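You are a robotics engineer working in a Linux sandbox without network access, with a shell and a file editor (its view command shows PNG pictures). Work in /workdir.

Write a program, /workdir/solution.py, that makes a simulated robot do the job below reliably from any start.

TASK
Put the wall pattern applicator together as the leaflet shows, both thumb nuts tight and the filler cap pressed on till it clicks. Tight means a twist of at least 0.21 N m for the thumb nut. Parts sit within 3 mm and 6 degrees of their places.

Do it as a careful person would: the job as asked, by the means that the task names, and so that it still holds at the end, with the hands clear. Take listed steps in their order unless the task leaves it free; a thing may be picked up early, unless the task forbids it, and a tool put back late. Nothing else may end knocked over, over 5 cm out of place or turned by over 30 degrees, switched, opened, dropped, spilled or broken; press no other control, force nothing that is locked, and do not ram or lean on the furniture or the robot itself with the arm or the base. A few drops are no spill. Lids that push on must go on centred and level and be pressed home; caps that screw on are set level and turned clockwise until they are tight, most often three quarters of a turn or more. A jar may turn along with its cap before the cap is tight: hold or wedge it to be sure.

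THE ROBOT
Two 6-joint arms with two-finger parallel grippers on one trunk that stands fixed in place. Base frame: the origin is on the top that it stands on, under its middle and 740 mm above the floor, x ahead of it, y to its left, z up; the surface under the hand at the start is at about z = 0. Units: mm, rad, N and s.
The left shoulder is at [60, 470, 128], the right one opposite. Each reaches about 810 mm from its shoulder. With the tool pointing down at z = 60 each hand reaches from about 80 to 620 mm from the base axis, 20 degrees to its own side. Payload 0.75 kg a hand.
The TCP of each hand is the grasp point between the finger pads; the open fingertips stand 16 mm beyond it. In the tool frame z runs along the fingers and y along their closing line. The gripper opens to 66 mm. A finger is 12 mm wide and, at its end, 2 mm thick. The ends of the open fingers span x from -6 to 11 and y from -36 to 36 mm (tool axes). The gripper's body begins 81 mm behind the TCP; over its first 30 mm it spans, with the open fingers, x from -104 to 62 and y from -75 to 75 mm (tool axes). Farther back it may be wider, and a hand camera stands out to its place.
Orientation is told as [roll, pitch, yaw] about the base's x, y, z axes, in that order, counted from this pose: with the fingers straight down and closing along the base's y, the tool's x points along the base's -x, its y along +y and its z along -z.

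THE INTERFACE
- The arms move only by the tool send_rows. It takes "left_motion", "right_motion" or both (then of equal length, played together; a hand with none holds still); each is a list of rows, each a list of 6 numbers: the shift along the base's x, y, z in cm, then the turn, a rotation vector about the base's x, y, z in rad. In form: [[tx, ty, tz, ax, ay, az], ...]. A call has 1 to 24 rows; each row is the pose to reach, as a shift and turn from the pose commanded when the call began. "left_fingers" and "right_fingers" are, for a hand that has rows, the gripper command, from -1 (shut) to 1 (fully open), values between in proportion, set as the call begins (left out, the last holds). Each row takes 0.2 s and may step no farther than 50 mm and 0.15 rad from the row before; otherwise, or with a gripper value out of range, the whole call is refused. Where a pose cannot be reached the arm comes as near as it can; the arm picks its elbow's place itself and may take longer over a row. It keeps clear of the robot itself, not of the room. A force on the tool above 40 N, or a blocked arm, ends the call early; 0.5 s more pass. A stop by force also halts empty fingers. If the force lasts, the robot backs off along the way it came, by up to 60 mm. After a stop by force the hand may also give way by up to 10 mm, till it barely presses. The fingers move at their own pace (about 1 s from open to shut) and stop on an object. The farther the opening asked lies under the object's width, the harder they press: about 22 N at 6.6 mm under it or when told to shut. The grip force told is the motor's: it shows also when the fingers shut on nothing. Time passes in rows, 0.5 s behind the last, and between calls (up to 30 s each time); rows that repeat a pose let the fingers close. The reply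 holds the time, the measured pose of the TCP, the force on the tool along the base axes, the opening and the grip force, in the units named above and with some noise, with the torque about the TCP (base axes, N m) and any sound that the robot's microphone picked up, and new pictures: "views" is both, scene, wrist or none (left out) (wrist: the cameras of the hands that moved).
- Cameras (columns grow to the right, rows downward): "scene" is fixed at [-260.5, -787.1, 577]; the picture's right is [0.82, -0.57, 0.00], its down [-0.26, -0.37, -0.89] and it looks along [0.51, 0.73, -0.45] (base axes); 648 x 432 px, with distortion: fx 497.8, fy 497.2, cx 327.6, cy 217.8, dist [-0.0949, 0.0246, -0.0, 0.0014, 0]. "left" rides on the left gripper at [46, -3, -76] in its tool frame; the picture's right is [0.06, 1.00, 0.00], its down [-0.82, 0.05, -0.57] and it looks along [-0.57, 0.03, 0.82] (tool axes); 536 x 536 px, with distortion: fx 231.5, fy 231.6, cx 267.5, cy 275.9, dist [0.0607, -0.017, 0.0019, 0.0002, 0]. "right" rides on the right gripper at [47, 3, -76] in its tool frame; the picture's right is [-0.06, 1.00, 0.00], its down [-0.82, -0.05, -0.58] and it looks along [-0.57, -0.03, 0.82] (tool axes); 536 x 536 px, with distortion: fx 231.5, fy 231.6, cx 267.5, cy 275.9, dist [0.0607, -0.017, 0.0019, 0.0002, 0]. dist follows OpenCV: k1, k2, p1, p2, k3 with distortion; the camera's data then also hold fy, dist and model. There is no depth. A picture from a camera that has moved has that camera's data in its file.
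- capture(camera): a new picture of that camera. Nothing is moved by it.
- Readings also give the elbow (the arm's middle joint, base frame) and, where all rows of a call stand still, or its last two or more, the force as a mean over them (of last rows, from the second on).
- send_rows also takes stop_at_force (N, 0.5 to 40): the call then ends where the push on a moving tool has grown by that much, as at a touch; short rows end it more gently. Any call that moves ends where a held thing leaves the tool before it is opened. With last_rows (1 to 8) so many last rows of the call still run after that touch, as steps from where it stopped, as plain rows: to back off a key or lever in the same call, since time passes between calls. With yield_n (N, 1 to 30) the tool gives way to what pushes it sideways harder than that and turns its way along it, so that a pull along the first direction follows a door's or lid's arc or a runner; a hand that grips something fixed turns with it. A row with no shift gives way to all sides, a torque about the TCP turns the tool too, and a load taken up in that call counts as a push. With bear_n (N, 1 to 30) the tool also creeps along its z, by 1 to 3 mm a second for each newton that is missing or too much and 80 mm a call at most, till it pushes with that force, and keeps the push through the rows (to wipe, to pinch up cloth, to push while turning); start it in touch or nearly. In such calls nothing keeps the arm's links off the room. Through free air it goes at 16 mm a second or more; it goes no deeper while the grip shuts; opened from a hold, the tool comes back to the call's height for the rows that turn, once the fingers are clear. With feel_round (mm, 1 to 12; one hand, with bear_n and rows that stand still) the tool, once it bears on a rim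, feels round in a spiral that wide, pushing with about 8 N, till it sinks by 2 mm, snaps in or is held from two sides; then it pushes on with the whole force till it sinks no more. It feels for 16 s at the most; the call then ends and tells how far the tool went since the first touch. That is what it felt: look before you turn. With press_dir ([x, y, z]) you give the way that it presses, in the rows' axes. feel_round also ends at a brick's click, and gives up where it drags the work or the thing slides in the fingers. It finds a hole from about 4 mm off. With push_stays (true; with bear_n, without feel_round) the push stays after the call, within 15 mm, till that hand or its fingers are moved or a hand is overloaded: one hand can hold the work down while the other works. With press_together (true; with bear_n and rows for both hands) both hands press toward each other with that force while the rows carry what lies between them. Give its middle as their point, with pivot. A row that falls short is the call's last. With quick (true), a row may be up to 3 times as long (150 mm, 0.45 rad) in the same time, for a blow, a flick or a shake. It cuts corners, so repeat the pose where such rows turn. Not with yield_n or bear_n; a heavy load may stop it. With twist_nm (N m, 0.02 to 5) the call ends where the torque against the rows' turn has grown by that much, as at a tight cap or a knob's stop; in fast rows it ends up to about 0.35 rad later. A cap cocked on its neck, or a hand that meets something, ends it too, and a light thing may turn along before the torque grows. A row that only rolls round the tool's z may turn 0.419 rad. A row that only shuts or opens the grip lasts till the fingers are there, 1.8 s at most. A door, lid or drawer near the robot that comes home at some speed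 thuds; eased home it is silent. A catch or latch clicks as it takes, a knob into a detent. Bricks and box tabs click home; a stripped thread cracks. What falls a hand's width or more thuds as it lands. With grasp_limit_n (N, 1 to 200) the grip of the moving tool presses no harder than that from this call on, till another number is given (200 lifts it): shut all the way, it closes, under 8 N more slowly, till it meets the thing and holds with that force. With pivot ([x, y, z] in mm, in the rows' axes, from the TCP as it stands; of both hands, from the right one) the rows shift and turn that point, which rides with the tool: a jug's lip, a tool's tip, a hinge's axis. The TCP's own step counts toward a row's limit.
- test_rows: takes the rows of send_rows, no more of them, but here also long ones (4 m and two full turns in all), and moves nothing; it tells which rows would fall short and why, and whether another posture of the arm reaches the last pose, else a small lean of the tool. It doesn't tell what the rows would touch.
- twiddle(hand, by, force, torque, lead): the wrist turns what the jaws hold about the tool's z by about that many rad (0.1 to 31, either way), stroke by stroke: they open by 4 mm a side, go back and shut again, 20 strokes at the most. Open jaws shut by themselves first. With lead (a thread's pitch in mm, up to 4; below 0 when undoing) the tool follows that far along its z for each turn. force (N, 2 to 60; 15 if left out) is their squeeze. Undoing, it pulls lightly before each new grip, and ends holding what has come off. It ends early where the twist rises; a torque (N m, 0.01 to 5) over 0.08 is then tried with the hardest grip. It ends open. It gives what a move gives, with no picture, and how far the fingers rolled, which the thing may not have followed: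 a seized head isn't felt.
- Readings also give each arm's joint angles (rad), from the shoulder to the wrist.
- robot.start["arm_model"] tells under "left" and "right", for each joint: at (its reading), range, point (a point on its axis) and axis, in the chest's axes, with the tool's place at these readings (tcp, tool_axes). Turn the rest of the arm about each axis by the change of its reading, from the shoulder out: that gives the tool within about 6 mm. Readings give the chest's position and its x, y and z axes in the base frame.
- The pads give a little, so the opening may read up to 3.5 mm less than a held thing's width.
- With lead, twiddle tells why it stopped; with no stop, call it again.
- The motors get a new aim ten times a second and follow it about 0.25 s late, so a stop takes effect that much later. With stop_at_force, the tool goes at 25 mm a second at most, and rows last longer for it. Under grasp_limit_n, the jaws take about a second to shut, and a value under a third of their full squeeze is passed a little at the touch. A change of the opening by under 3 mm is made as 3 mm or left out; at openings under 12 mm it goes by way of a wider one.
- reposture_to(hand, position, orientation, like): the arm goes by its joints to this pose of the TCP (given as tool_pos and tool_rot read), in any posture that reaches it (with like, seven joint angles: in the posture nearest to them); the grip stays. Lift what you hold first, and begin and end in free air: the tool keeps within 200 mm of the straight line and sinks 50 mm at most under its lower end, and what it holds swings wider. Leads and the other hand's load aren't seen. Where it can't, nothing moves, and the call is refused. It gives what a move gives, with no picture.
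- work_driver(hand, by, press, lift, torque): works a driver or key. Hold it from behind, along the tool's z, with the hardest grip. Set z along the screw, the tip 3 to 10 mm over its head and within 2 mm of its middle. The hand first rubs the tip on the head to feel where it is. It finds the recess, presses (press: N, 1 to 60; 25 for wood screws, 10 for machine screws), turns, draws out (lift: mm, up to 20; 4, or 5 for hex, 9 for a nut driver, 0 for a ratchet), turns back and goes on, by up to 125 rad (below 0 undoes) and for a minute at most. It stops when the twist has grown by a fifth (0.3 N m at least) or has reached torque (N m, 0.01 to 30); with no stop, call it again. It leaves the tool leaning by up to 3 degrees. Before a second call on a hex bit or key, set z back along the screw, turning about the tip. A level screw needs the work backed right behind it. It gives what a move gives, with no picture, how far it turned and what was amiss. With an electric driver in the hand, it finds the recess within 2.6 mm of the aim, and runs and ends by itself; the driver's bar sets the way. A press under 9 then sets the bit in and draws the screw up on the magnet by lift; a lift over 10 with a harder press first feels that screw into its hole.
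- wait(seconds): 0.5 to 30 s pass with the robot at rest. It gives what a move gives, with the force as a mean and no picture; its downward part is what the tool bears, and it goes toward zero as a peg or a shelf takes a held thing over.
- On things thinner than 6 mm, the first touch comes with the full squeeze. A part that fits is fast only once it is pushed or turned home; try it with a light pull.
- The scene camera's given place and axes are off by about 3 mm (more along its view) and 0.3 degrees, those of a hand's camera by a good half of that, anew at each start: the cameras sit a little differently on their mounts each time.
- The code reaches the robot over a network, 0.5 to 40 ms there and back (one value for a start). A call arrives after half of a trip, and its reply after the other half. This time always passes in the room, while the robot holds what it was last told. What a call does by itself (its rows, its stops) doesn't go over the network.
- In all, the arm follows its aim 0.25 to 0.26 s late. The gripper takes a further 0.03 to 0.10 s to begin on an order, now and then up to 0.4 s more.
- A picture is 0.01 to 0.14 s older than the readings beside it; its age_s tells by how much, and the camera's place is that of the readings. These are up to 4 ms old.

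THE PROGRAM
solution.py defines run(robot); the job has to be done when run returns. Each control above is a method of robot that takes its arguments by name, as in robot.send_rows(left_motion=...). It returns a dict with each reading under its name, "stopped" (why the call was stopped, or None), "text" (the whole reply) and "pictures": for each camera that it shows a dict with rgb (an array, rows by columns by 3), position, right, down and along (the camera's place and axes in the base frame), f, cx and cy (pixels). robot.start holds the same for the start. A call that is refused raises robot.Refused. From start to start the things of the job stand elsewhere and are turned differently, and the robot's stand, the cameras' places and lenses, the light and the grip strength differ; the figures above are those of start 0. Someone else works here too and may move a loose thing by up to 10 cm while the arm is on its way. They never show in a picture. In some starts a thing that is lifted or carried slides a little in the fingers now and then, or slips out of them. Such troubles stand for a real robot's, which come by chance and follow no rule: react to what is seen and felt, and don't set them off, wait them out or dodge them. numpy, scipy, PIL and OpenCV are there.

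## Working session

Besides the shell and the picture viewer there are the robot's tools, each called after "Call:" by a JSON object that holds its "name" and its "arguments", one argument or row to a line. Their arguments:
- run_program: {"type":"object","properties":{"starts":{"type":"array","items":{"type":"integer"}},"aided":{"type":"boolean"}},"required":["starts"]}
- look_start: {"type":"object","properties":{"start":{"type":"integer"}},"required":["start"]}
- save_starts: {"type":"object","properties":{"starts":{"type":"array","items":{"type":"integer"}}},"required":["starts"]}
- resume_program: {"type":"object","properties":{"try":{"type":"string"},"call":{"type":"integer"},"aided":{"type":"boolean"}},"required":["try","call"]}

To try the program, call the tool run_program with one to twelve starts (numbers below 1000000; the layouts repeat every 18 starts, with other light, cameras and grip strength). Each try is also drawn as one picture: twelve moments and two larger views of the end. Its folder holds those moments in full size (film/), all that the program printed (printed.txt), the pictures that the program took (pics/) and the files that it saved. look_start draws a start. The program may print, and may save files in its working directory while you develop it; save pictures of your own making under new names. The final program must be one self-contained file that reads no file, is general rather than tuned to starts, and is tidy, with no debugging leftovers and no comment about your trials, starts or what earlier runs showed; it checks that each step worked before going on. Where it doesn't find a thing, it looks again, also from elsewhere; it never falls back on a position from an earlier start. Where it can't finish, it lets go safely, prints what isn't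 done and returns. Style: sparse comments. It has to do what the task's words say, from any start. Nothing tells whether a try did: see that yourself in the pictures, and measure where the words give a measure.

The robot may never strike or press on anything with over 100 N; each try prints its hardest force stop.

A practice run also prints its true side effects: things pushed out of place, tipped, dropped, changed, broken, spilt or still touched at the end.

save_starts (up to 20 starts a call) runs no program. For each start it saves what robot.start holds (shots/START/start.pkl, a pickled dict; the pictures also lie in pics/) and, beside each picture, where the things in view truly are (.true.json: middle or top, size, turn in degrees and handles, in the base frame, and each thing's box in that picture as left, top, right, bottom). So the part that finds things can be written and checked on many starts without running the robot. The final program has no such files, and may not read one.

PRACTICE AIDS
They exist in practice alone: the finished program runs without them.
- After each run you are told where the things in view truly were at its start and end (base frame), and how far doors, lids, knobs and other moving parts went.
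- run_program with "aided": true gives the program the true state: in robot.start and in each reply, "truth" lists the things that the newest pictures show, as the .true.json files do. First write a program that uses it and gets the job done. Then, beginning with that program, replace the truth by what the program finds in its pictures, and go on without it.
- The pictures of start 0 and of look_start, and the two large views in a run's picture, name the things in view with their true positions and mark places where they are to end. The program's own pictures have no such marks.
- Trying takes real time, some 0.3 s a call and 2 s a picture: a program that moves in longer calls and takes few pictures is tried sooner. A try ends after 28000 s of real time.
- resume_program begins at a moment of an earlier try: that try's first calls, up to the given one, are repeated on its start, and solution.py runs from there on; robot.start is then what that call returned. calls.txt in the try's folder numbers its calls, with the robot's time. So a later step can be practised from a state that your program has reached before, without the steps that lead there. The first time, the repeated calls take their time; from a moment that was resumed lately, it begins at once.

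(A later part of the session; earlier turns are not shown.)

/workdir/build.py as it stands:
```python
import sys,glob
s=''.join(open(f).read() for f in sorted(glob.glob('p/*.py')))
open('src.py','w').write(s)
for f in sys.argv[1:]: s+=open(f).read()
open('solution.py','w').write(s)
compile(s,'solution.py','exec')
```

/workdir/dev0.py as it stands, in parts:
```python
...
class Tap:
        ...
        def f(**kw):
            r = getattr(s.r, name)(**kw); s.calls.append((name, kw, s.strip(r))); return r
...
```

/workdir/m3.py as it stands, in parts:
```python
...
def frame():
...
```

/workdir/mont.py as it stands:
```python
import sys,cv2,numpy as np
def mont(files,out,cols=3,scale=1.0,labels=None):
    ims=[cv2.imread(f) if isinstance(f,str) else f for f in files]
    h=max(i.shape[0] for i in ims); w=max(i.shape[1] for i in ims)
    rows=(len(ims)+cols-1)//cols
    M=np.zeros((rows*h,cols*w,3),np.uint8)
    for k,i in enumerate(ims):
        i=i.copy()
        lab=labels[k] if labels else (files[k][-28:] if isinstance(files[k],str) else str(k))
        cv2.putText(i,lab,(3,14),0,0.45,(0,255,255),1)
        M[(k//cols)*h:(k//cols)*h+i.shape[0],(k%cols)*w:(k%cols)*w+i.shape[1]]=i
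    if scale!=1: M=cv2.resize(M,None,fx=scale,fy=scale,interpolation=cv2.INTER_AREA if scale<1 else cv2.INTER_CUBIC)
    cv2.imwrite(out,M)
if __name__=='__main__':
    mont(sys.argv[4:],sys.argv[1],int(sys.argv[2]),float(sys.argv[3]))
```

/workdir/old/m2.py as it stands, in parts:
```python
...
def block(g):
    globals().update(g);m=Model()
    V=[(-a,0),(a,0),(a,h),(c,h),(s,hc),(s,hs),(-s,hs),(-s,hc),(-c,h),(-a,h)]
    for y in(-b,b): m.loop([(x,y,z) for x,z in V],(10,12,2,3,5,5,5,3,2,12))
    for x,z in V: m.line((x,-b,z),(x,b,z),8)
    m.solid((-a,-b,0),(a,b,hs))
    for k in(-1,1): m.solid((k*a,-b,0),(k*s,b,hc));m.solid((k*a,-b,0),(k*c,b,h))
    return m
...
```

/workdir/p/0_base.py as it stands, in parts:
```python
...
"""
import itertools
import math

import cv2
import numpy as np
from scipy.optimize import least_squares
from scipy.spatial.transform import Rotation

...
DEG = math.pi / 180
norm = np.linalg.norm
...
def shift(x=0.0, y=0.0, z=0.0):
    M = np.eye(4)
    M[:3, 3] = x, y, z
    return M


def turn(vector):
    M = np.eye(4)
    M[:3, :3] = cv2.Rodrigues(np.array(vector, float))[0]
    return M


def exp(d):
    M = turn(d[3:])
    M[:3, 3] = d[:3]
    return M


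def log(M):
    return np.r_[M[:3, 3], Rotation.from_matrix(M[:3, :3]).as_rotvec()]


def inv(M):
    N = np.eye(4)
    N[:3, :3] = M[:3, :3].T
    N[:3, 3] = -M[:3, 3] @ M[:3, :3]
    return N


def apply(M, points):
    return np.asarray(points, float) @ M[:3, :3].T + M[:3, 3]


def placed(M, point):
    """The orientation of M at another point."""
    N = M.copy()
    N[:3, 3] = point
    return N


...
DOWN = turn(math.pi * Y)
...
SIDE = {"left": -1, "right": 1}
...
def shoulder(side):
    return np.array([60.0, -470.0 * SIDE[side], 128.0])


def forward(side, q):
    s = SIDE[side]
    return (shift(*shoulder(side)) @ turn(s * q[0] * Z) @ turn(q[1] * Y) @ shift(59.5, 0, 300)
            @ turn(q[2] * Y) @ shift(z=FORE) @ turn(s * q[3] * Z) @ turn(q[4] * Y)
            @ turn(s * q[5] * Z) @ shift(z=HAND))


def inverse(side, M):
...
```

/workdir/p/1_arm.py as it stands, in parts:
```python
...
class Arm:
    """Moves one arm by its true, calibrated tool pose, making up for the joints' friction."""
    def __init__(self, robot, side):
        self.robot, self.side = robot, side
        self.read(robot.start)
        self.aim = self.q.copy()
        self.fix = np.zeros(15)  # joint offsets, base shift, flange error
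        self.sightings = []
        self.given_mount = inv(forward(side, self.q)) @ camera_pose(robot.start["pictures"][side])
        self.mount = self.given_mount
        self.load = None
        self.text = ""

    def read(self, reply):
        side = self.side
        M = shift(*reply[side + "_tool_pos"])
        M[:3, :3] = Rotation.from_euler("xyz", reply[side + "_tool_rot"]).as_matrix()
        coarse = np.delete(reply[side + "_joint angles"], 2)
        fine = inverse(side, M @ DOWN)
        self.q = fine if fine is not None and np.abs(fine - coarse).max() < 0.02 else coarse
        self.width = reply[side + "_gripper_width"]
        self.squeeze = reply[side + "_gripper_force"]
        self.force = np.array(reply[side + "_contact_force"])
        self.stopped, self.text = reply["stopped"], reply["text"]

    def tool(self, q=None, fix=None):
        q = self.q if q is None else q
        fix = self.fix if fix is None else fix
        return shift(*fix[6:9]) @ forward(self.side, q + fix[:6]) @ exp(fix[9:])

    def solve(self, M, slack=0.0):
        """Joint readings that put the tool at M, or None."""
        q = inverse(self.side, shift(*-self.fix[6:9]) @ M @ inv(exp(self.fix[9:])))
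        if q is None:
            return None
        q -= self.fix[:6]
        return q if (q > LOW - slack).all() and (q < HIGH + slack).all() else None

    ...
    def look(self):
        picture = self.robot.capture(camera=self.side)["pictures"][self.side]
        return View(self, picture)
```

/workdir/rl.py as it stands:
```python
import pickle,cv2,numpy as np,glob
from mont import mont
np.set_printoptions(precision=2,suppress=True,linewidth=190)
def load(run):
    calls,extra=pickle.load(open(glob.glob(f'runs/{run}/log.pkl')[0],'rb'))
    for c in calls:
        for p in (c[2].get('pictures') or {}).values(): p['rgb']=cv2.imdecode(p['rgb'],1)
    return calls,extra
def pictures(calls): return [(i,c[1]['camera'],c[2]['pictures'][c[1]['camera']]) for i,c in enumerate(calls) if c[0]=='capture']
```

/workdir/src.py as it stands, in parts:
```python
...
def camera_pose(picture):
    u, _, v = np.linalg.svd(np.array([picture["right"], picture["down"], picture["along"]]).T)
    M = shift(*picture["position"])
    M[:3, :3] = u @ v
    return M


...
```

View /workdir/v/a.png

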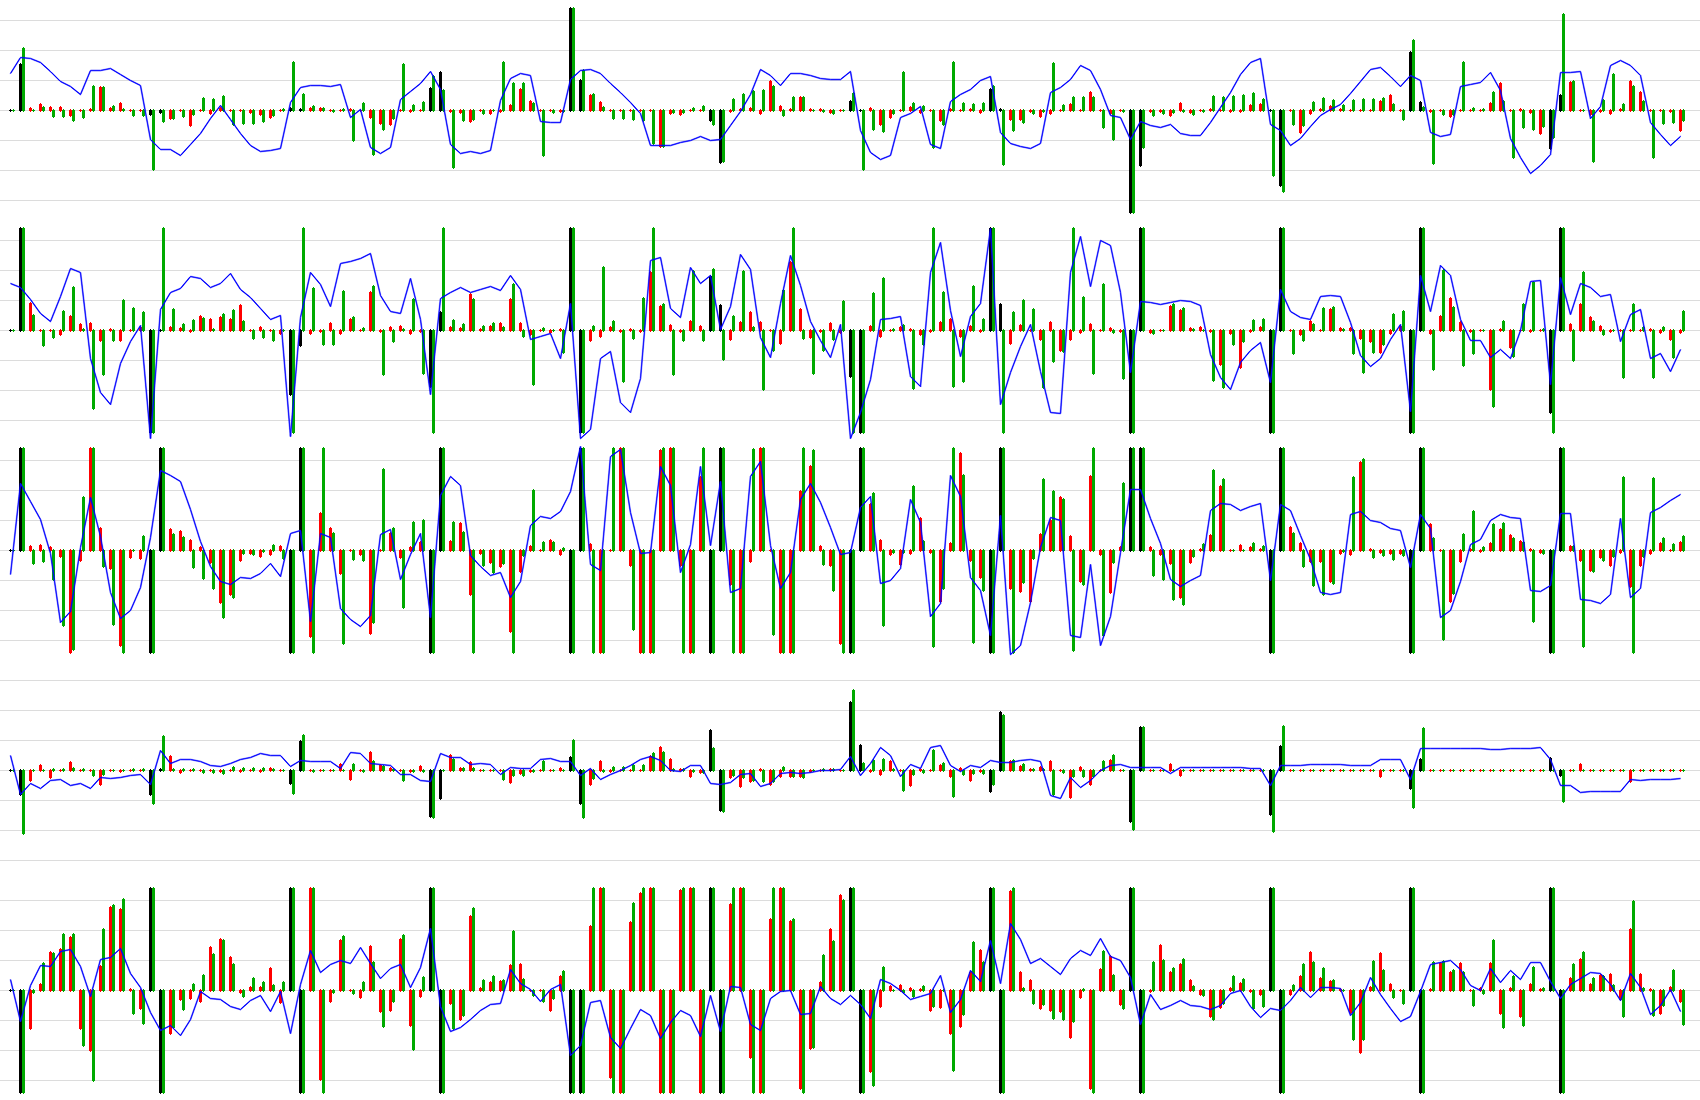

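```bash
cd /workdir
cat > p/2_view.py <<'E'


# ---------------------------------------------------------------- shapes

def hull(corners):
    """A convex solid as rows (normal, offset); inside, every row is negative."""
    planes = ConvexHull(corners).equations
    return planes[np.unique(planes.round(4), axis=0, return_index=True)[1]]


def cuboid(low, high):
    return np.c_[np.r_[np.eye(3), -np.eye(3)], np.r_[-np.maximum(low, high), np.minimum(low, high)]]


def moved(solids, M):
    back = inv(M)
    return [solid @ back for solid in solids]


def hidden(solids, eye, points, grow):
    """Which points lie behind or inside the solids, grown by so many mm, seen from the eye."""
    mask = np.zeros(len(points), bool)
    rays = points - eye
    for solid in solids:
        slope = rays @ solid[:, :3].T + 1e-12
        t = (grow - solid[:, 3] - solid[:, :3] @ eye) / slope
        mask |= np.where(slope < 0, t, 0).max(1) < np.where(slope < 0, 1, t).min(1).clip(None, 1)
    return mask


def clearance(solids, points):
    if not len(points):
        return np.inf
    return min((points @ solid[:, :3].T + solid[:, 3]).max(1).min() for solid in solids)


class Shape:
    """Edges to look for in pictures, with solids and surface points to keep clear of."""

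    def __init__(self, spacing):
        self.spacing = spacing
        self.points, self.tangents, self.cloud = (np.zeros((0, 3)) for _ in range(3))
        self.solids, self.barrels = [], []

    def edges(self, points, tangents):
        self.points = np.r_[self.points, points]
        self.tangents = np.r_[self.tangents, np.broadcast_to(tangents, points.shape)]

    def line(self, a, b, spacing=None):
        a, b = np.array(a, float), np.array(b, float)
        length = norm(b - a)
        n = max(1, round(length / (spacing or self.spacing)))
        end = min(0.25, 0.8 / length)
        self.edges(a + (end + (1 - 2 * end) * (np.arange(n)[:, None] + 0.5) / n) * (b - a), (b - a) / length)

    def outline(self, corners, spacing=None):
        for a, b in zip(corners, corners[1:] + corners[:1]):
            self.line(a, b, spacing)

    def rectangle(self, x0, x1, y0, y1, z, spacing=None):
        self.outline([(x0, y0, z), (x1, y0, z), (x1, y1, z), (x0, y1, z)], spacing)

    def circle(self, centre, radius, n, axis=2):
        a = np.arange(n) * 2 * math.pi / n
        plane = np.roll(np.eye(3), -axis - 1, 0)[:2]
        self.edges(centre + radius * np.c_[np.cos(a), np.sin(a)] @ plane, np.c_[-np.sin(a), np.cos(a)] @ plane)

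    def box(self, low, high, drawn=False, grain=5):
        self.solids.append(cuboid(low, high))
        steps = [np.linspace(a, b, math.ceil(abs(b - a) / grain) + 1) for a, b in zip(low, high)]
        grid = np.stack(np.meshgrid(*steps), -1).reshape(-1, 3)
        self.cloud = np.r_[self.cloud, grid[((grid == low) | (grid == high)).any(1)]]
        if drawn:
            for z in low[2], high[2]:
                self.rectangle(low[0], high[0], low[1], high[1], z)
            for x, y in itertools.product((low[0], high[0]), (low[1], high[1])):
                self.line((x, y, low[2]), (x, y, high[2]), 2)

    def barrel(self, foot, radius, length, n=0, axis=2):
        axes, foot = np.roll(np.eye(3), -axis - 1, 0), np.array(foot, float)
        sides = 8 if radius < 5 else 20
        a = np.arange(sides) * 2 * math.pi / sides
        ring = np.c_[np.cos(a), np.sin(a)] @ axes[:2]
        normals = np.r_[ring, [axes[2], -axes[2]]]
        self.solids.append(np.c_[normals, -normals @ foot - np.r_[[radius * math.cos(a[1] / 2)] * sides, length, 0]])
        along = np.linspace(0, length, math.ceil(length / 5) + 1)[:, None, None] * axes[2]
        self.cloud = np.r_[self.cloud, (foot + radius * ring + along).reshape(-1, 3), [foot, foot + length * axes[2]]]
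        if n:
            self.barrels.append((foot, axes[2], radius, length * np.linspace(0.15, 0.85, n)[:, None]))

    def seen_from(self, eye):
        """Edge points and tangents that the shape itself does not hide."""
        points, tangents = [self.points], [self.tangents]
        for foot, axis, radius, heights in self.barrels:
            out = eye - foot - axis * ((eye - foot) @ axis)
            k = min(radius / norm(out), 1)
            out = out / norm(out)
            across = np.cross(axis, out) * math.sqrt(1 - k * k)
            for side in -1, 1:
                points.append(foot + radius * (k * out + side * across) + heights * axis)
                tangents.append(np.broadcast_to(axis, points[-1].shape))
        points, tangents = np.concatenate(points), np.concatenate(tangents)
        shown = ~hidden(self.solids, eye, points, -0.15)
        return points[shown], tangents[shown]


FINGER = np.array([(-1.4, 0, 16.6), (8.4, 0, 16.6), (8.4, 1.9, 16.6), (-1.4, 1.9, 16.6), (16.7, 20.3, -25),
                   (-16, 20.3, -25), (-27, 3, -55), (24, 3, -55), (24, 30, -60), (-27, 30, -60)])
FINGER_SOLID = hull(FINGER)
PALM = [((-35, -75, -112), (25, 75, -75)), ((-105, -23, -128), (-35, 23, -80)),
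        ((25, -12, -100), (56, 12, -50)), ((-40, -40, -235), (62, 40, -100))]
PALM_SOLIDS = [cuboid(*box) for box in PALM]
PALM_CORNERS = np.array([corner for box in PALM for corner in itertools.product(*zip(*box))], float)


def finger_solids(width):
    solid = FINGER_SOLID @ shift(y=-width / 2)
    return [solid, solid * [1, -1, 1, 1]]


def finger_corners(width):
    corners = FINGER + width / 2 * Y
    return [corners, corners * [1, -1, 1]]


def finger_shape(width):
    shape = Shape(1.5)
    for s in -1, 1:
        y = s * width / 2
        shape.line((8.42, y + s * 1.88, 16.6), (16.65, y + s * 20.32, -25))
        shape.line((-1.4, y - s * 0.08, 16.6), (-23.56, y + s * 6.02, -45))
        shape.line((-1.4, y - s * 0.08, 16.6), (8.42, y - s * 0.08, 16.6), 1)
    return shape


# ---------------------------------------------------------------- pictures

def camera_pose(picture):
    u, _, v = np.linalg.svd(np.array([picture["right"], picture["down"], picture["along"]]).T)
    M = shift(*picture["position"])
    M[:3, :3] = u @ v
    return M


class View:
    """A picture from a wrist camera."""

    def __init__(self, arm, picture):
        self.arm, self.q, self.width = arm, arm.q.copy(), arm.width
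        self.rgb = picture["rgb"]
        self.size = self.rgb.shape[0]
        self.lens = np.array([[picture["f"], 0, picture["cx"]], [0, picture["fy"], picture["cy"]], [0, 0, 1]])
        self.dist = np.array(picture["dist"], float)
        self.image = cv2.GaussianBlur(self.rgb.astype(np.float32), (0, 0), 0.6)
        self.update()

    def update(self):
        self.tool = self.arm.tool(self.q)
        self.pose = self.tool @ self.arm.mount
        self.eye, self.back = self.pose[:3, 3], inv(self.pose)

    def pixels(self, points):
        points = apply(self.back, points)
        k1, k2, p1, p2 = self.dist[:4]
        x, y = (np.clip(points[..., i] / np.maximum(points[..., 2], 1e-3), -1.6, 1.6) for i in (0, 1))
        r = x * x + y * y
        k = 1 + r * (k1 + k2 * r)
        u = x * k + 2 * p1 * x * y + p2 * (r + 2 * x * x)
        v = y * k + p1 * (r + 2 * y * y) + 2 * p2 * x * y
        return np.stack([u, v], -1) * self.lens.diagonal()[:2] + self.lens[:2, 2]

    def ground(self, pixels, z):
        """Where the pixels' rays meet the level z."""
        flat = cv2.undistortPoints(np.array(pixels, float).reshape(-1, 1, 2), self.lens, self.dist)[:, 0]
        rays = np.c_[flat, np.ones(len(flat))] @ self.pose[:3, :3].T
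        return self.eye + rays * ((z - self.eye[2]) / np.minimum(rays[:, 2], -1e-3))[:, None]

    @cached_property
    def free(self):
        """Pixels that the fingers leave free."""
        mask = np.ones((self.size, self.size), np.uint8)
        t = np.linspace(0, 1, 7)[:, None, None, None]
        for corners in finger_corners(self.width):
            chords = (t * corners[:, None] + (1 - t) * corners).reshape(-1, 3)
            cv2.fillConvexPoly(mask, cv2.convexHull(self.pixels(apply(self.tool, chords)).astype(np.int32)), 0)
        mask[[0, -1]] = mask[:, [0, -1]] = mask[int(0.8 * self.size):] = 0
        return cv2.erode(mask, np.ones((7, 7))) > 0

    def sample(self, layer, pixels):
        at = (pixels + 0.5).astype(int).clip(0, self.size - 1)
        return layer[at[..., 1], at[..., 0]]

    def shows(self, points):
        return self.sample(self.free, self.pixels(points))

    @cached_property
    def contrast(self):
        """How well an edge of each of eight directions fits at each pixel."""
        image = cv2.GaussianBlur(self.image, (0, 0), 0.8)
        gx, gy = cv2.Sobel(image, -1, 1, 0) / 8, cv2.Sobel(image, -1, 0, 1) / 8
        xx, xy, yy = (gx * gx).sum(2), (gx * gy).sum(2), (gy * gy).sum(2)
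        slopes = [np.sqrt(np.abs(xx * c * c + 2 * xy * c * s + yy * s * s))
                  for c, s in ((math.cos(a), math.sin(a)) for a in np.arange(8) * math.pi / 8)]
        total = np.sqrt(xx + yy) + 8
        return np.array([100 * (slopes[k] - slopes[k - 4]) / total * self.free for k in range(8)], np.int8)

    @cached_property
    def colours(self):
        """Hue in degrees, saturation and value, with the colour cast taken out."""
        image = self.image
        top, bottom = image.max(2), image.min(2)
        grey = image[(top - bottom < 0.25 * top) & (top > 60) & (top < 230) & self.free]
        gain = np.median(grey / grey.mean(1, keepdims=True), 0) if len(grey) > 5000 else 1
        return cv2.split(cv2.cvtColor((image / gain).astype(np.float32), cv2.COLOR_RGB2HSV))


# ---------------------------------------------------------------- fitting shapes to pictures

def trace(view, shape, M, blinds=None):
    """The shape's visible edge points with their pixels and the edges' normals there."""
    points, tangents = shape.seen_from(apply(inv(M), view.eye))
    world = apply(M, points)
    pixels = view.pixels(world)
    keep = (pixels > 4).all(1) & (pixels < view.size - 5).all(1)
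    if blinds is not None:
        keep &= ~hidden(moved(finger_solids(view.width), view.tool), view.eye, world, 1.3)
        keep &= ~hidden(blinds, view.eye, world, 0.8)
    along = view.pixels(world[keep] + 0.1 * tangents[keep] @ M[:3, :3].T) - pixels[keep]
    along /= norm(along, axis=1, keepdims=True) + 1e-12
    return points[keep], pixels[keep], along[:, ::-1] * [-1, 1]


def match(view, pixels, normals, reach):
    """Offset along each normal to the likeliest edge within reach, and a weight for it."""
    steps = np.arange(-reach - 1.5, reach + 1.6, 0.5)
    line = pixels[:, None] + normals[:, None] * steps[:, None]
    aside = (normals[:, ::-1] * [-1, 1])[:, None]
    profile = sum(cv2.remap(view.image, (line + k * aside).astype(np.float32), None, cv2.INTER_CUBIC,
                            borderMode=cv2.BORDER_REPLICATE) for k in (-1, 0, 1)) / 3
    slope = norm(profile[:, 2:] - profile[:, :-2], axis=2)
    before, here, after = slope[:, :-2], slope[:, 1:-1], slope[:, 2:]
    merit = ((here >= after) & (here > before)) * np.minimum(here, 25) * np.exp(-1.4 * (steps[2:-2] / reach) ** 2)
    best = np.arange(len(pixels)), merit.argmax(1)
    a, b, c = before[best], here[best], after[best]
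    offset = steps[2:-2][best[1]] + 0.25 * (a - c) / np.minimum(a - 2 * b + c, -1e-6)
    return offset, ((merit[best] > 0) & (b > 4.5)) * np.minimum(b / 20, 1)


Fit = namedtuple("Fit", "pose score count information")


def fit(shape, M, views, doubt, reaches=(4, 3, 2, 1.5), blinds=(), axes=None):
    """Refines the pose M; doubt is how far off it may be along and about the given axes."""
    axes = placed(np.eye(4), M[:3, 3]) if axes is None else axes
    local = inv(axes) @ M
    prior = np.diag(1 / np.array(doubt, float) ** 2)
    d, information, good, count = np.zeros(6), prior, 0, 0
    for reach in (*reaches, reaches[-1]):
        M = axes @ exp(d) @ local
        slopes, offsets, weights = [], [], []
        for view in views:
            points, pixels, normals = trace(view, shape, M, blinds)
            if len(points):
                world = apply(M, points)
                push = np.stack([((view.pixels(world + 0.01 * e) - pixels) * normals).sum(1) * 100
                                 for e in axes[:3, :3].T], 1)
                slopes.append(np.c_[push, np.cross(apply(exp(d) @ local, points) - d[:3], push)])
                for store, value in zip((offsets, weights), match(view, pixels, normals, reach)):
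                    store.append(value)
        if not slopes:
            return Fit(M, 0, 0, prior)
        J, offset, weight = np.concatenate(slopes), np.concatenate(offsets), np.concatenate(weights)
        step = np.zeros(6)
        for scale in 0.6, 0.4, 0.25, 0.25:
            w = weight ** 2 / (1 + ((offset - J @ step) / (scale * reach)) ** 2)
            information = J.T @ (J * w[:, None]) + prior
            step = np.linalg.solve(information, J.T @ (w * offset) - prior @ d)
        d = d + step
        good, count = ((np.abs(offset - J @ step) < 0.7) & (weight > 0)).sum(), len(offset)
    return Fit(axes @ exp(d) @ local, good / count, count, information)


def search(shape, guesses, views, reach, step, best=3):
    """Slides each guess over the table and returns the poses whose edges fit best."""
    span = np.arange(-reach, reach + 0.01, step)
    moves = np.stack(np.meshgrid(span, span), -1).reshape(-1, 2)
    found = []
    for M in guesses:
        total, count = 0, 10
        for view in views:
            points, pixels, normals = trace(view, shape, M)
            pick = np.flatnonzero(view.sample(view.free, pixels))
            pick = pick[::1 + len(pick) // 120]
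            world, pixels = apply(M, points[pick]), pixels[pick]
            way = np.round(np.arctan2(normals[pick, 1], normals[pick, 0]) * 8 / math.pi).astype(int) % 8
            drift = np.stack([view.pixels(world + e) - pixels for e in (X, Y)], 1)
            at = (pixels[:, None] + moves @ drift + 0.5).astype(int).clip(0, view.size - 1)
            total = total + view.contrast[way[:, None], at[..., 1], at[..., 0]].sum(0)
            count += len(pick)
        found.append((total.max() / count, shift(*moves[total.argmax()]) @ M))
    return [M for _, M in sorted(found, key=lambda f: -f[0])[:best]]


def best_fit(shape, guesses, views, doubt, **options):
    return max((fit(shape, M, views, doubt, **options) for M in guesses),
               key=lambda f: f.score * f.count / (f.count + 10))
E
cat > p/3_parts.py <<'E'


# ---------------------------------------------------------------- the kit

TOP = 56  # the frame's top above the table
RAIL = 107  # pockets and studs lie this far to each side
STUD, PIN, SLOT, NECK = -26, 26, 86, (120, -50)


def frame_shape():
    shape = Shape(4)
    for s in -1, 1:
        shape.box((-88, s * 96, 0), (140, s * 118, TOP))
        shape.line((-88, s * 118, TOP), (140, s * 118, TOP))
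        shape.line((-88, s * 96, TOP), (83, s * 96, TOP))
        shape.line((-88, s * 96, TOP), (-88, s * 118, TOP))
        for x in -88, 140:
            shape.line((x, s * 118, 28), (x, s * 118, TOP))
        for x in -52, 0, 52:
            shape.rectangle(x - 10.4, x + 10.4, s * RAIL - 7.4, s * RAIL + 7.4, TOP, 2)
        for x in SLOT - 2, SLOT + 2:
            shape.line((x, s * 96, TOP), (x, s * RAIL, TOP), 2)
        shape.line((SLOT - 2, s * RAIL, TOP), (SLOT + 2, s * RAIL, TOP), 2)
        shape.barrel((STUD, s * RAIL, TOP), 3, 34)
        shape.barrel((PIN, s * RAIL, TOP), 3, 28)
    shape.box((96, -96, 0), (140, 96, TOP))
    shape.line((96, -96, TOP), (96, 96, TOP))
    shape.line((140, -118, TOP), (140, 118, TOP))
    shape.box((-88, -96, 0), (-83, 96, 42))
    for x in -88, -83:
        shape.line((x, -96, 42), (x, 96, 42))
    shape.barrel((*NECK, TOP), 10, 8, 3)
    for radius in 10, 6.5:
        shape.circle((*NECK, TOP + 8), radius, 24)
    shape.barrel((140, 0, 40), 15, 94, axis=0)
    return shape


def block_shape():
    shape = Shape(1.6)
    half = [(10, 0), (10, 26), (7.3, 26), (4.3, 22), (4.3, 12.5)]
    profile = half + [(-x, z) for x, z in half[::-1]]
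    for y in -7, 7:
        shape.outline([(x, y, z) for x, z in profile])
    for x, z in profile:
        if z != 22:
            shape.line((x, -7, z), (x, 7, z))
    shape.box((-10, -7, 0), (10, 7, 12.5))
    for s in -1, 1:
        shape.box((s * 10, -7, 0), (s * 4.3, 7, 22))
        shape.box((s * 10, -7, 0), (s * 7.3, 7, 26))
    return shape


def roller_shape():
    shape = Shape(4)
    shape.barrel((0, -74.5, 0), 25, 149, 30, axis=1)
    for s in -1, 1:
        shape.circle((0, s * 74.2, 0), 24.5, 30, axis=1)
        shape.barrel((0, s * 84.75 - 10.25, 0), 9.7, 20.5, 8, axis=1)
        shape.circle((0, s * 95, 0), 9.2, 16, axis=1)
        shape.barrel((0, s * 105.5 - 10.5, 0), 4, 21, 6, axis=1)
    return shape


def wiper_shape():
    shape = Shape(4)
    shape.box((-1.5, -106, 0), (1.5, 106, 33), drawn=True)
    shape.box((-5, -69, 33), (5, 69, 45), drawn=True)
    return shape


def bar_shape():
    shape = Shape(3)
    shape.box((-68, -10, 0), (68, 10, 10), drawn=True)
    for x, z in itertools.product((STUD, PIN), (0, 10)):
        shape.circle((x, 0, z), 3.5, 16)
    return shape


def nut_shape():
    shape = Shape(2)
    shape.barrel((0, 0, 6), 14.1, 10, 4)
    shape.barrel((0, 0, 0), 7, 6)
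    for z, radius, n in (6, 14.1, 30), (16, 14.1, 30), (16, 3, 14), (0, 3, 14):
        shape.circle((0, 0, z), radius, n)
    return shape


def cap_shape():
    shape = Shape(2)
    shape.barrel((0, 0, 0), 13.8, 16, 5)
    for z in 0, 16:
        shape.circle((0, 0, z), 13.8 if z == 0 else 13.6, 30)
    return shape


FRAME = frame_shape()
E
python3 - <<'E'
s=open('p/0_base.py').read()
s=s.replace("import math\n","import math\nfrom collections import namedtuple\nfrom functools import cached_property\n").replace("from scipy.spatial.transform","from scipy.spatial import ConvexHull\nfrom scipy.spatial.transform")
open('p/0_base.py','w').write(s)
s=open('p/1_arm.py').read()
s=s.replace("""inv(forward(side, self.q)) @ camera_pose(robot.start["pictures"][side])""","""inv(self.reading) @ camera_pose(robot.start["pictures"][side])""")
s=s.replace("""        coarse = np.delete(reply[side + "_joint angles"], 2)
        fine = inverse(side, M @ DOWN)
        self.q = fine if fine is not None and np.abs(fine - coarse).max() < 0.02 else coarse
""","""        self.q = np.delete(reply[side + "_joint angles"], 2)
        self.note(M @ DOWN)
""").replace("""    def tool(self, q=None""","""    def note(self, reading):
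        \"\"\"Takes the joint angles from the tool's pose, which is told more finely.\"\"\"
        self.reading = reading
        q = inverse(self.side, reading)
        if q is not None and np.abs(q - self.q).max() < 0.02:
            self.q = q

    def tool(self, q=None""").replace("""        return View(self, picture)""","""        self.note(camera_pose(picture) @ inv(self.given_mount))
        return View(self, picture)""")
open('p/1_arm.py','w').write(s)
E
cat > p/4_calib.py <<'E'


# ---------------------------------------------------------------- calibration

def heading(arm, point):
    x, y, _ = point - shoulder(arm.side)
    return math.atan2(y, x)


def outward(azimuth, tilt=0.0, lean=0.0, spin=0.0):
    """Tool orientation that points down, tilted away along the azimuth."""
    return turn(azimuth * Z) @ turn(-tilt * Y) @ turn(lean * X) @ turn(spin * Z) @ DOWN


def around_shoulder(arm, azimuth, radius, z, tilt=0):
    a = SIDE[arm.side] * azimuth * DEG
    x, y, _ = shoulder(arm.side)
    return placed(outward(a, tilt * DEG), (x + radius * math.cos(a), y + radius * math.sin(a), z))


def viewpoint(arm, point, distance, tilt=0, lean=0, spin=0):
    """Joints that show the point above the fingertips, tilting farther as the reach needs it."""
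    for more in range(0, 65, 5):
        R = outward(heading(arm, point), (tilt + more) * DEG, lean * DEG, spin * DEG)
        q = arm.solve(placed(R, point - R[:3, :3] @ (arm.mount[:3, 3] + distance * np.array([-0.15, 0, 0.99]))))
        if q is not None:
            return q
    return None


def find_mount(arm, views):
    """Finds how the camera sits on the hand from the fingers' outline."""
    blend = copy.copy(views[0])
    blend.image = np.mean([view.image for view in views], 0)
    found = fit(finger_shape(blend.width), blend.tool, [blend], [2, 2, 2, 0.002, 0.002, 0.002],
                (12, 10, 8, 5, 3, 2), None, blend.pose)
    if found.score > 0.5:
        arm.mount = inv(found.pose) @ blend.pose


def frame_outline(views):
    """Rough middle and turn (but for quarter turns) of the green frame."""
    x, y = np.meshgrid(np.arange(0, 800, 4.0), np.arange(-600, 600, 4.0))
    grid = np.stack([x, y, np.full_like(x, TOP - 10)], -1)
    votes, seen = 0, 0
    for view in views:
        hue, saturation, value = view.colours
        pixels = view.pixels(grid)
        green = (hue > 95) & (hue < 165) & (saturation > 0.15) & (value > 25) & view.free
        votes, seen = votes + view.sample(green, pixels), seen + view.sample(view.free, pixels)
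    mask = cv2.morphologyEx((votes > 0.45 * seen).astype(np.uint8), cv2.MORPH_OPEN, np.ones((7, 7)))
    n, labels, stats, _ = cv2.connectedComponentsWithStats(mask)
    if n < 2 or stats[1:, 4].max() < 1200:
        return None
    middle, _, angle = cv2.minAreaRect(grid[labels == 1 + stats[1:, 4].argmax()][:, :2].astype(np.float32))
    return shift(*middle) @ turn(angle * DEG * Z)


def sight_frame(view, guesses, wide):
    """Fits the frame in one picture and keeps the result to calibrate that arm."""
    if wide:
        tips = [(0, 0, 0), (0.05, 0, 0), (-0.05, 0, 0), (0, 0.05, 0), (0, -0.05, 0)]
        eye = shift(*view.eye)
        guesses = [eye @ turn(tip) @ inv(eye) @ M @ turn(a * Z)
                   for M in guesses for tip in tips for a in np.arange(-0.09, 0.1, 0.03)]
        guesses = [placed(M, (*view.ground(view.pixels(M[:3, 3]), 0)[0, :2], 0)) for M in guesses]
    guesses = search(FRAME, guesses, [view], 44 if wide else 14, 2, 4 if wide else 1)
    M = best_fit(FRAME, guesses, [view], [15] * 3 + [0.06] * 3, reaches=(8, 6, 4, 3, 2)).pose
    found = fit(FRAME, M, [view], [15] * 3 + [0.06] * 3, (2, 1.5), axes=M)
    if found.score < 0.65 or found.count < 150:
        return None
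    lever = inv(found.pose) @ view.pose
    carry = np.block([[np.eye(3), np.cross(np.eye(3), lever[:3, 3])], [np.zeros((3, 3)), np.eye(3)]])
    spread = np.linalg.inv(found.information) + carry @ np.diag([0.25 ** 2] * 3 + [6e-4 ** 2] * 3) @ carry.T
    view.arm.sightings.append((view.q, lever, np.linalg.cholesky(np.linalg.inv(spread)).T))
    return found.pose


def calibrate(arms, frame):
    """Fits each arm's errors and the frame's pose to all sightings; returns that pose."""
    doubt = np.r_[[0.05] * 6, [4] * 3, [0.6] * 3, [0.003] * 3]

    def pose(x):
        return shift(*x[:2]) @ turn(x[2] * Z)

    def misfit(x):
        out = []
        for arm, fix in zip(arms, x[3:].reshape(2, -1)):
            out.append(fix / doubt)
            for q, lever, weight in arm.sightings:
                out.append(weight @ log(lever @ inv(arm.tool(q, fix) @ arm.mount) @ pose(x)))
        return np.concatenate(out)

    start = np.r_[frame[:2, 3], math.atan2(frame[1, 0], frame[0, 0]), arms[0].fix, arms[1].fix]
    x = least_squares(misfit, start, loss="soft_l1", f_scale=3, x_scale=np.r_[5, 5, 0.02, doubt, doubt],
                      ftol=1e-3, max_nfev=15).x
    arms[0].fix, arms[1].fix = x[3:].reshape(2, -1)
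    return pose(x)
E
sed -i 's/^import itertools/import copy\nimport itertools/' p/0_base.py
cat > off.py <<'E'
from rl import *
import src
from src import *
import time
class R: pass
def views(run):
    c,e=load(run);r=R();r.start=c[0][2];arms={s:Arm(r,s) for s in SIDE};V=[]
    for n,kw,rep in c[1:]:
        if n=='capture':
            a=arms[kw['camera']];p=rep['pictures'][a.side];a.note(camera_pose(p)@inv(a.given_mount));V.append(View(a,p))
        elif 't' in rep:
            for a in arms.values(): a.read(rep)
    return c,list(arms.values()),V
def draw(v,items,sc=2,crop=None,rows=330,blinds=(),free=False):
    im=cv2.resize(v.rgb[:,:,::-1],None,fx=sc,fy=sc,interpolation=cv2.INTER_CUBIC);uv=np.array([[268,200]])
    if free:
        m=cv2.resize(v.free.astype('u1'),None,fx=sc,fy=sc,interpolation=0);im[cv2.morphologyEx(m,cv2.MORPH_GRADIENT,np.ones((2,2)))>0]=(255,255,0)
    for sh,M in items:
        _,p,_=trace(v,sh,M,blinds);uv=p if len(p) else uv
        for q in p: cv2.circle(im,tuple(np.round(((q+.5)*sc-.5)*16).astype(int)),12,(0,0,255),-1,cv2.LINE_AA,4)
    if crop:
        c=(np.median(uv,0)*sc).astype(int).clip(crop,int(536*sc)-crop);return im[c[1]-crop:c[1]+crop,c[0]-crop:c[0]+crop]
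    return im[:int(rows*sc)]
E
cat > t1.py <<'E'
from off import *
import sys
c,arms,V=views(sys.argv[1]);t=time.time()
S=[V[:8],V[15:23]];K=[V[8:15],V[23:30]]
for a,s in zip(arms,S): find_mount(a,s);print(log(inv(a.given_mount)@a.mount)*[1,1,1,1e3,1e3,1e3])
for v in V: v.update()
F=frame_outline(S[0]+S[1]);print(log(F),time.time()-t)
G=[F@turn(k*math.pi/2*Z)@shift(-26) for k in range(4)]
for a,k in zip(arms,K):
    for i,v in enumerate(k):
        v.update();M=sight_frame(v,G,len(a.sightings)<3)
        if M is not None:
            F=calibrate(arms,M if len(G)>1 else F);G=[F]
        print(a.side,i,M is not None and log(M),log(F)[[0,1,5]],round(time.time()-t,1))
for v in V: v.update()
for v in S[0]+S[1]:
    M=sight_frame(v,G,False) if v.shows(apply(F,FRAME.points)).mean()>.4 else None
    if M is not None: print(log(inv(F)@M)*[1,1,1,1e3,1e3,1e3])
F=calibrate(arms,F);print(log(F),[a.fix*np.r_[[1e3]*6,[1]*6,[1e3]*3] for a in arms],time.time()-t)
for v in V: v.update()
print(np.array([log(inv(F)@v.pose@inv(l))*[1,1,1,1e3,1e3,1e3] for a in arms for q,l,w in a.sightings for v in V if v.q is q]).std(0))
mont([draw(v,[(FRAME,F)],1.3,rows=450,free=True) for v in (V[8],V[10],V[25])],'v/a.png',3)
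E
python3 build.py && python3 t1.py 007_start9; python3 t1.py 007_start0
```

```text
[-0.66  1.77  0.16 -0.47  1.16 -1.56]
[ 0.4  -1.87 -1.19  1.21 -0.88  0.61]
[294.   -68.     0.     0.     0.     1.57] 0.6936213970184326
left 0 [264.93 -75.63   1.74  -0.01  -0.     0.02] [264.09 -69.75   0.02] 1.7
left 1 [262.3  -68.63  -1.5    0.01   0.     0.02] [259.59 -70.35  -0.01] 2.1
left 2 [260.12 -70.26   0.47  -0.    -0.    -0.01] [259.74 -71.18  -0.01] 2.5
left 3 [259.48 -70.94   0.32   0.     0.    -0.01] [259.63 -70.88  -0.01] 2.6
left 4 [258.97 -70.75   0.15   0.     0.    -0.01] [259.57 -70.72  -0.01] 2.8
left 5 [259.9  -70.5   -0.39   0.     0.    -0.01] [259.51 -70.56  -0.01] 2.9
left 6 [259.07 -70.17   0.53   0.     0.01  -0.01] [259.55 -70.61  -0.01] 3.1
right 0 [263.78 -52.52   3.22   0.04  -0.01   0.  ] [260.98 -70.51  -0.01] 3.8
right 1 [259.94 -71.32  -0.62  -0.    -0.    -0.01] [259.66 -71.64  -0.01] 4.3
right 2 [259.22 -70.87   0.94  -0.     0.    -0.01] [260.9  -70.45  -0.01] 4.9
right 3 [260.85 -70.78   0.28  -0.     0.    -0.01] [261.37 -70.63  -0.01] 5.1
right 4 [261.48 -70.72  -0.23   0.     0.    -0.01] [261.22 -70.75  -0.01] 5.4
right 5 [261.65 -70.67  -0.2   -0.    -0.    -0.01] [261.25 -70.75  -0.01] 5.6
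right 6 [260.95 -70.68   0.08   0.     0.    -0.01] [261.55 -70.79  -0.01] 5.9
[-2.25 -1.13 -0.3  -3.58  2.67 -1.46]
[-0.99 -1.04 -0.45 -5.61  1.97 -1.55]
[ 0.15 -0.45 -0.02 -2.19  1.25 -0.82]
[-1.25  0.98 -3.06 -1.22 -0.98  0.4 ]
[ 1.19 -0.12 -0.71  1.82 -2.69  0.04]
[ 0.09 -0.06 -0.34  1.33 -1.22  0.41]
[-0.58 -0.21  0.28  6.11  9.57  5.13]
[ 0.29  0.79 -0.2   3.81  1.13 -0.03]
[260.8  -70.79   0.     0.     0.    -0.  ] [array([ -1.98,  -0.44,   4.41,   6.67,   9.63, -24.88,   0.04,  -0.49,   1.06,   0.18,  -0.09,   0.08,  -0.8 ,  -0.85,   0.09]), array([  3.26,   4.47,  -9.79, -16.14,  43.68,   3.14,  -0.04,   0.49,  -0.78,  -0.91,  -0.08,   0.13,  -2.72,   2.82,   0.01])] 7.037461519241333
[0.24 0.21 0.55 2.33 2.94 1.21]
[ 0.09  0.58 -0.93  0.47  1.17 -2.53]
[-1.66 -1.42  1.1  -0.28 -1.11  0.86]
[346.    92.     0.     0.     0.     1.57] 0.6146843433380127
left 0 [322.67  81.32  -1.34   0.01  -0.01   0.02] [314.78  78.76   0.01] 1.4
left 1 [312.33  79.23  -1.02   0.01   0.     0.01] [312.8   74.87  -0.01] 1.8
left 2 [312.01  74.37  -0.26  -0.     0.    -0.01] [311.95  75.54  -0.01] 2.2
left 3 [311.71  75.55   1.41   0.     0.    -0.01] [310.91  76.57  -0.01] 2.3
left 4 [310.77  76.82   0.27  -0.     0.01  -0.02] [311.37  76.89  -0.01] 2.5
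left 5 [310.67  77.06  -0.27   0.    -0.    -0.01] [311.01  76.92  -0.01] 2.7
left 6 [310.48  77.13  -0.01   0.     0.    -0.01] [311.04  76.86  -0.01] 2.8
right 0 [302.68  97.65   7.64   0.05   0.04  -0.03] [312.76  77.83  -0.01] 3.6
right 1 [311.06  78.35   0.75   0.    -0.    -0.01] [315.28  77.94  -0.  ] 4.1
right 2 [314.76  78.32  -0.28   0.01  -0.    -0.  ] [313.57  77.84  -0.01] 4.6
right 3 [313.75  78.38   0.38   0.     0.    -0.01] [313.71  77.69  -0.01] 4.8
right 4 [316.61  82.11   5.74   0.01  -0.    -0.  ] [312.51  80.01  -0.01] 5.1
right 5 [312.33  75.21  -0.9   -0.    -0.    -0.01] [312.15  79.59  -0.01] 5.4
right 6 [312.83  79.73  -0.02  -0.    -0.    -0.01] [311.86  79.49  -0.01] 5.7
[ -0.28  -2.06  -0.72 -10.04   2.08  -1.93]
[ 0.32 -0.95  0.25 -3.17  1.15  0.74]
[ 1.09 -0.69  0.63 -1.92  1.82  0.22]
[ 0.19  0.52 -2.18 -7.1  -2.7  -2.08]
[-0.59  0.47 -0.7  -1.53  0.26  0.36]
[ 6.14 -1.58  2.98  0.15 -4.03 -2.2 ]
[ 3.17 -1.44  0.22  1.27 -3.74 -2.11]
[ 0.85 -0.14  0.68  0.57  0.9  -0.61]
[4.01 0.72 1.41 2.68 7.1  0.34]
[312.7   78.33   0.     0.     0.    -0.  ] [array([ -4.06,  -0.58,   3.32,  24.51,   2.43, -18.68,   0.09,   0.51,   1.46,   0.4 ,  -0.49,  -0.74,  -1.65,  -1.44,   0.07]), array([  9.76,   8.56,   1.34, -49.9 ,  24.67, -26.87,  -0.09,  -0.51,   2.82,   0.09,   1.35,   0.37,  -2.18,  -1.42,  -0.09])] 6.798673152923584
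[0.59 0.99 1.16 3.49 2.22 1.05]
```

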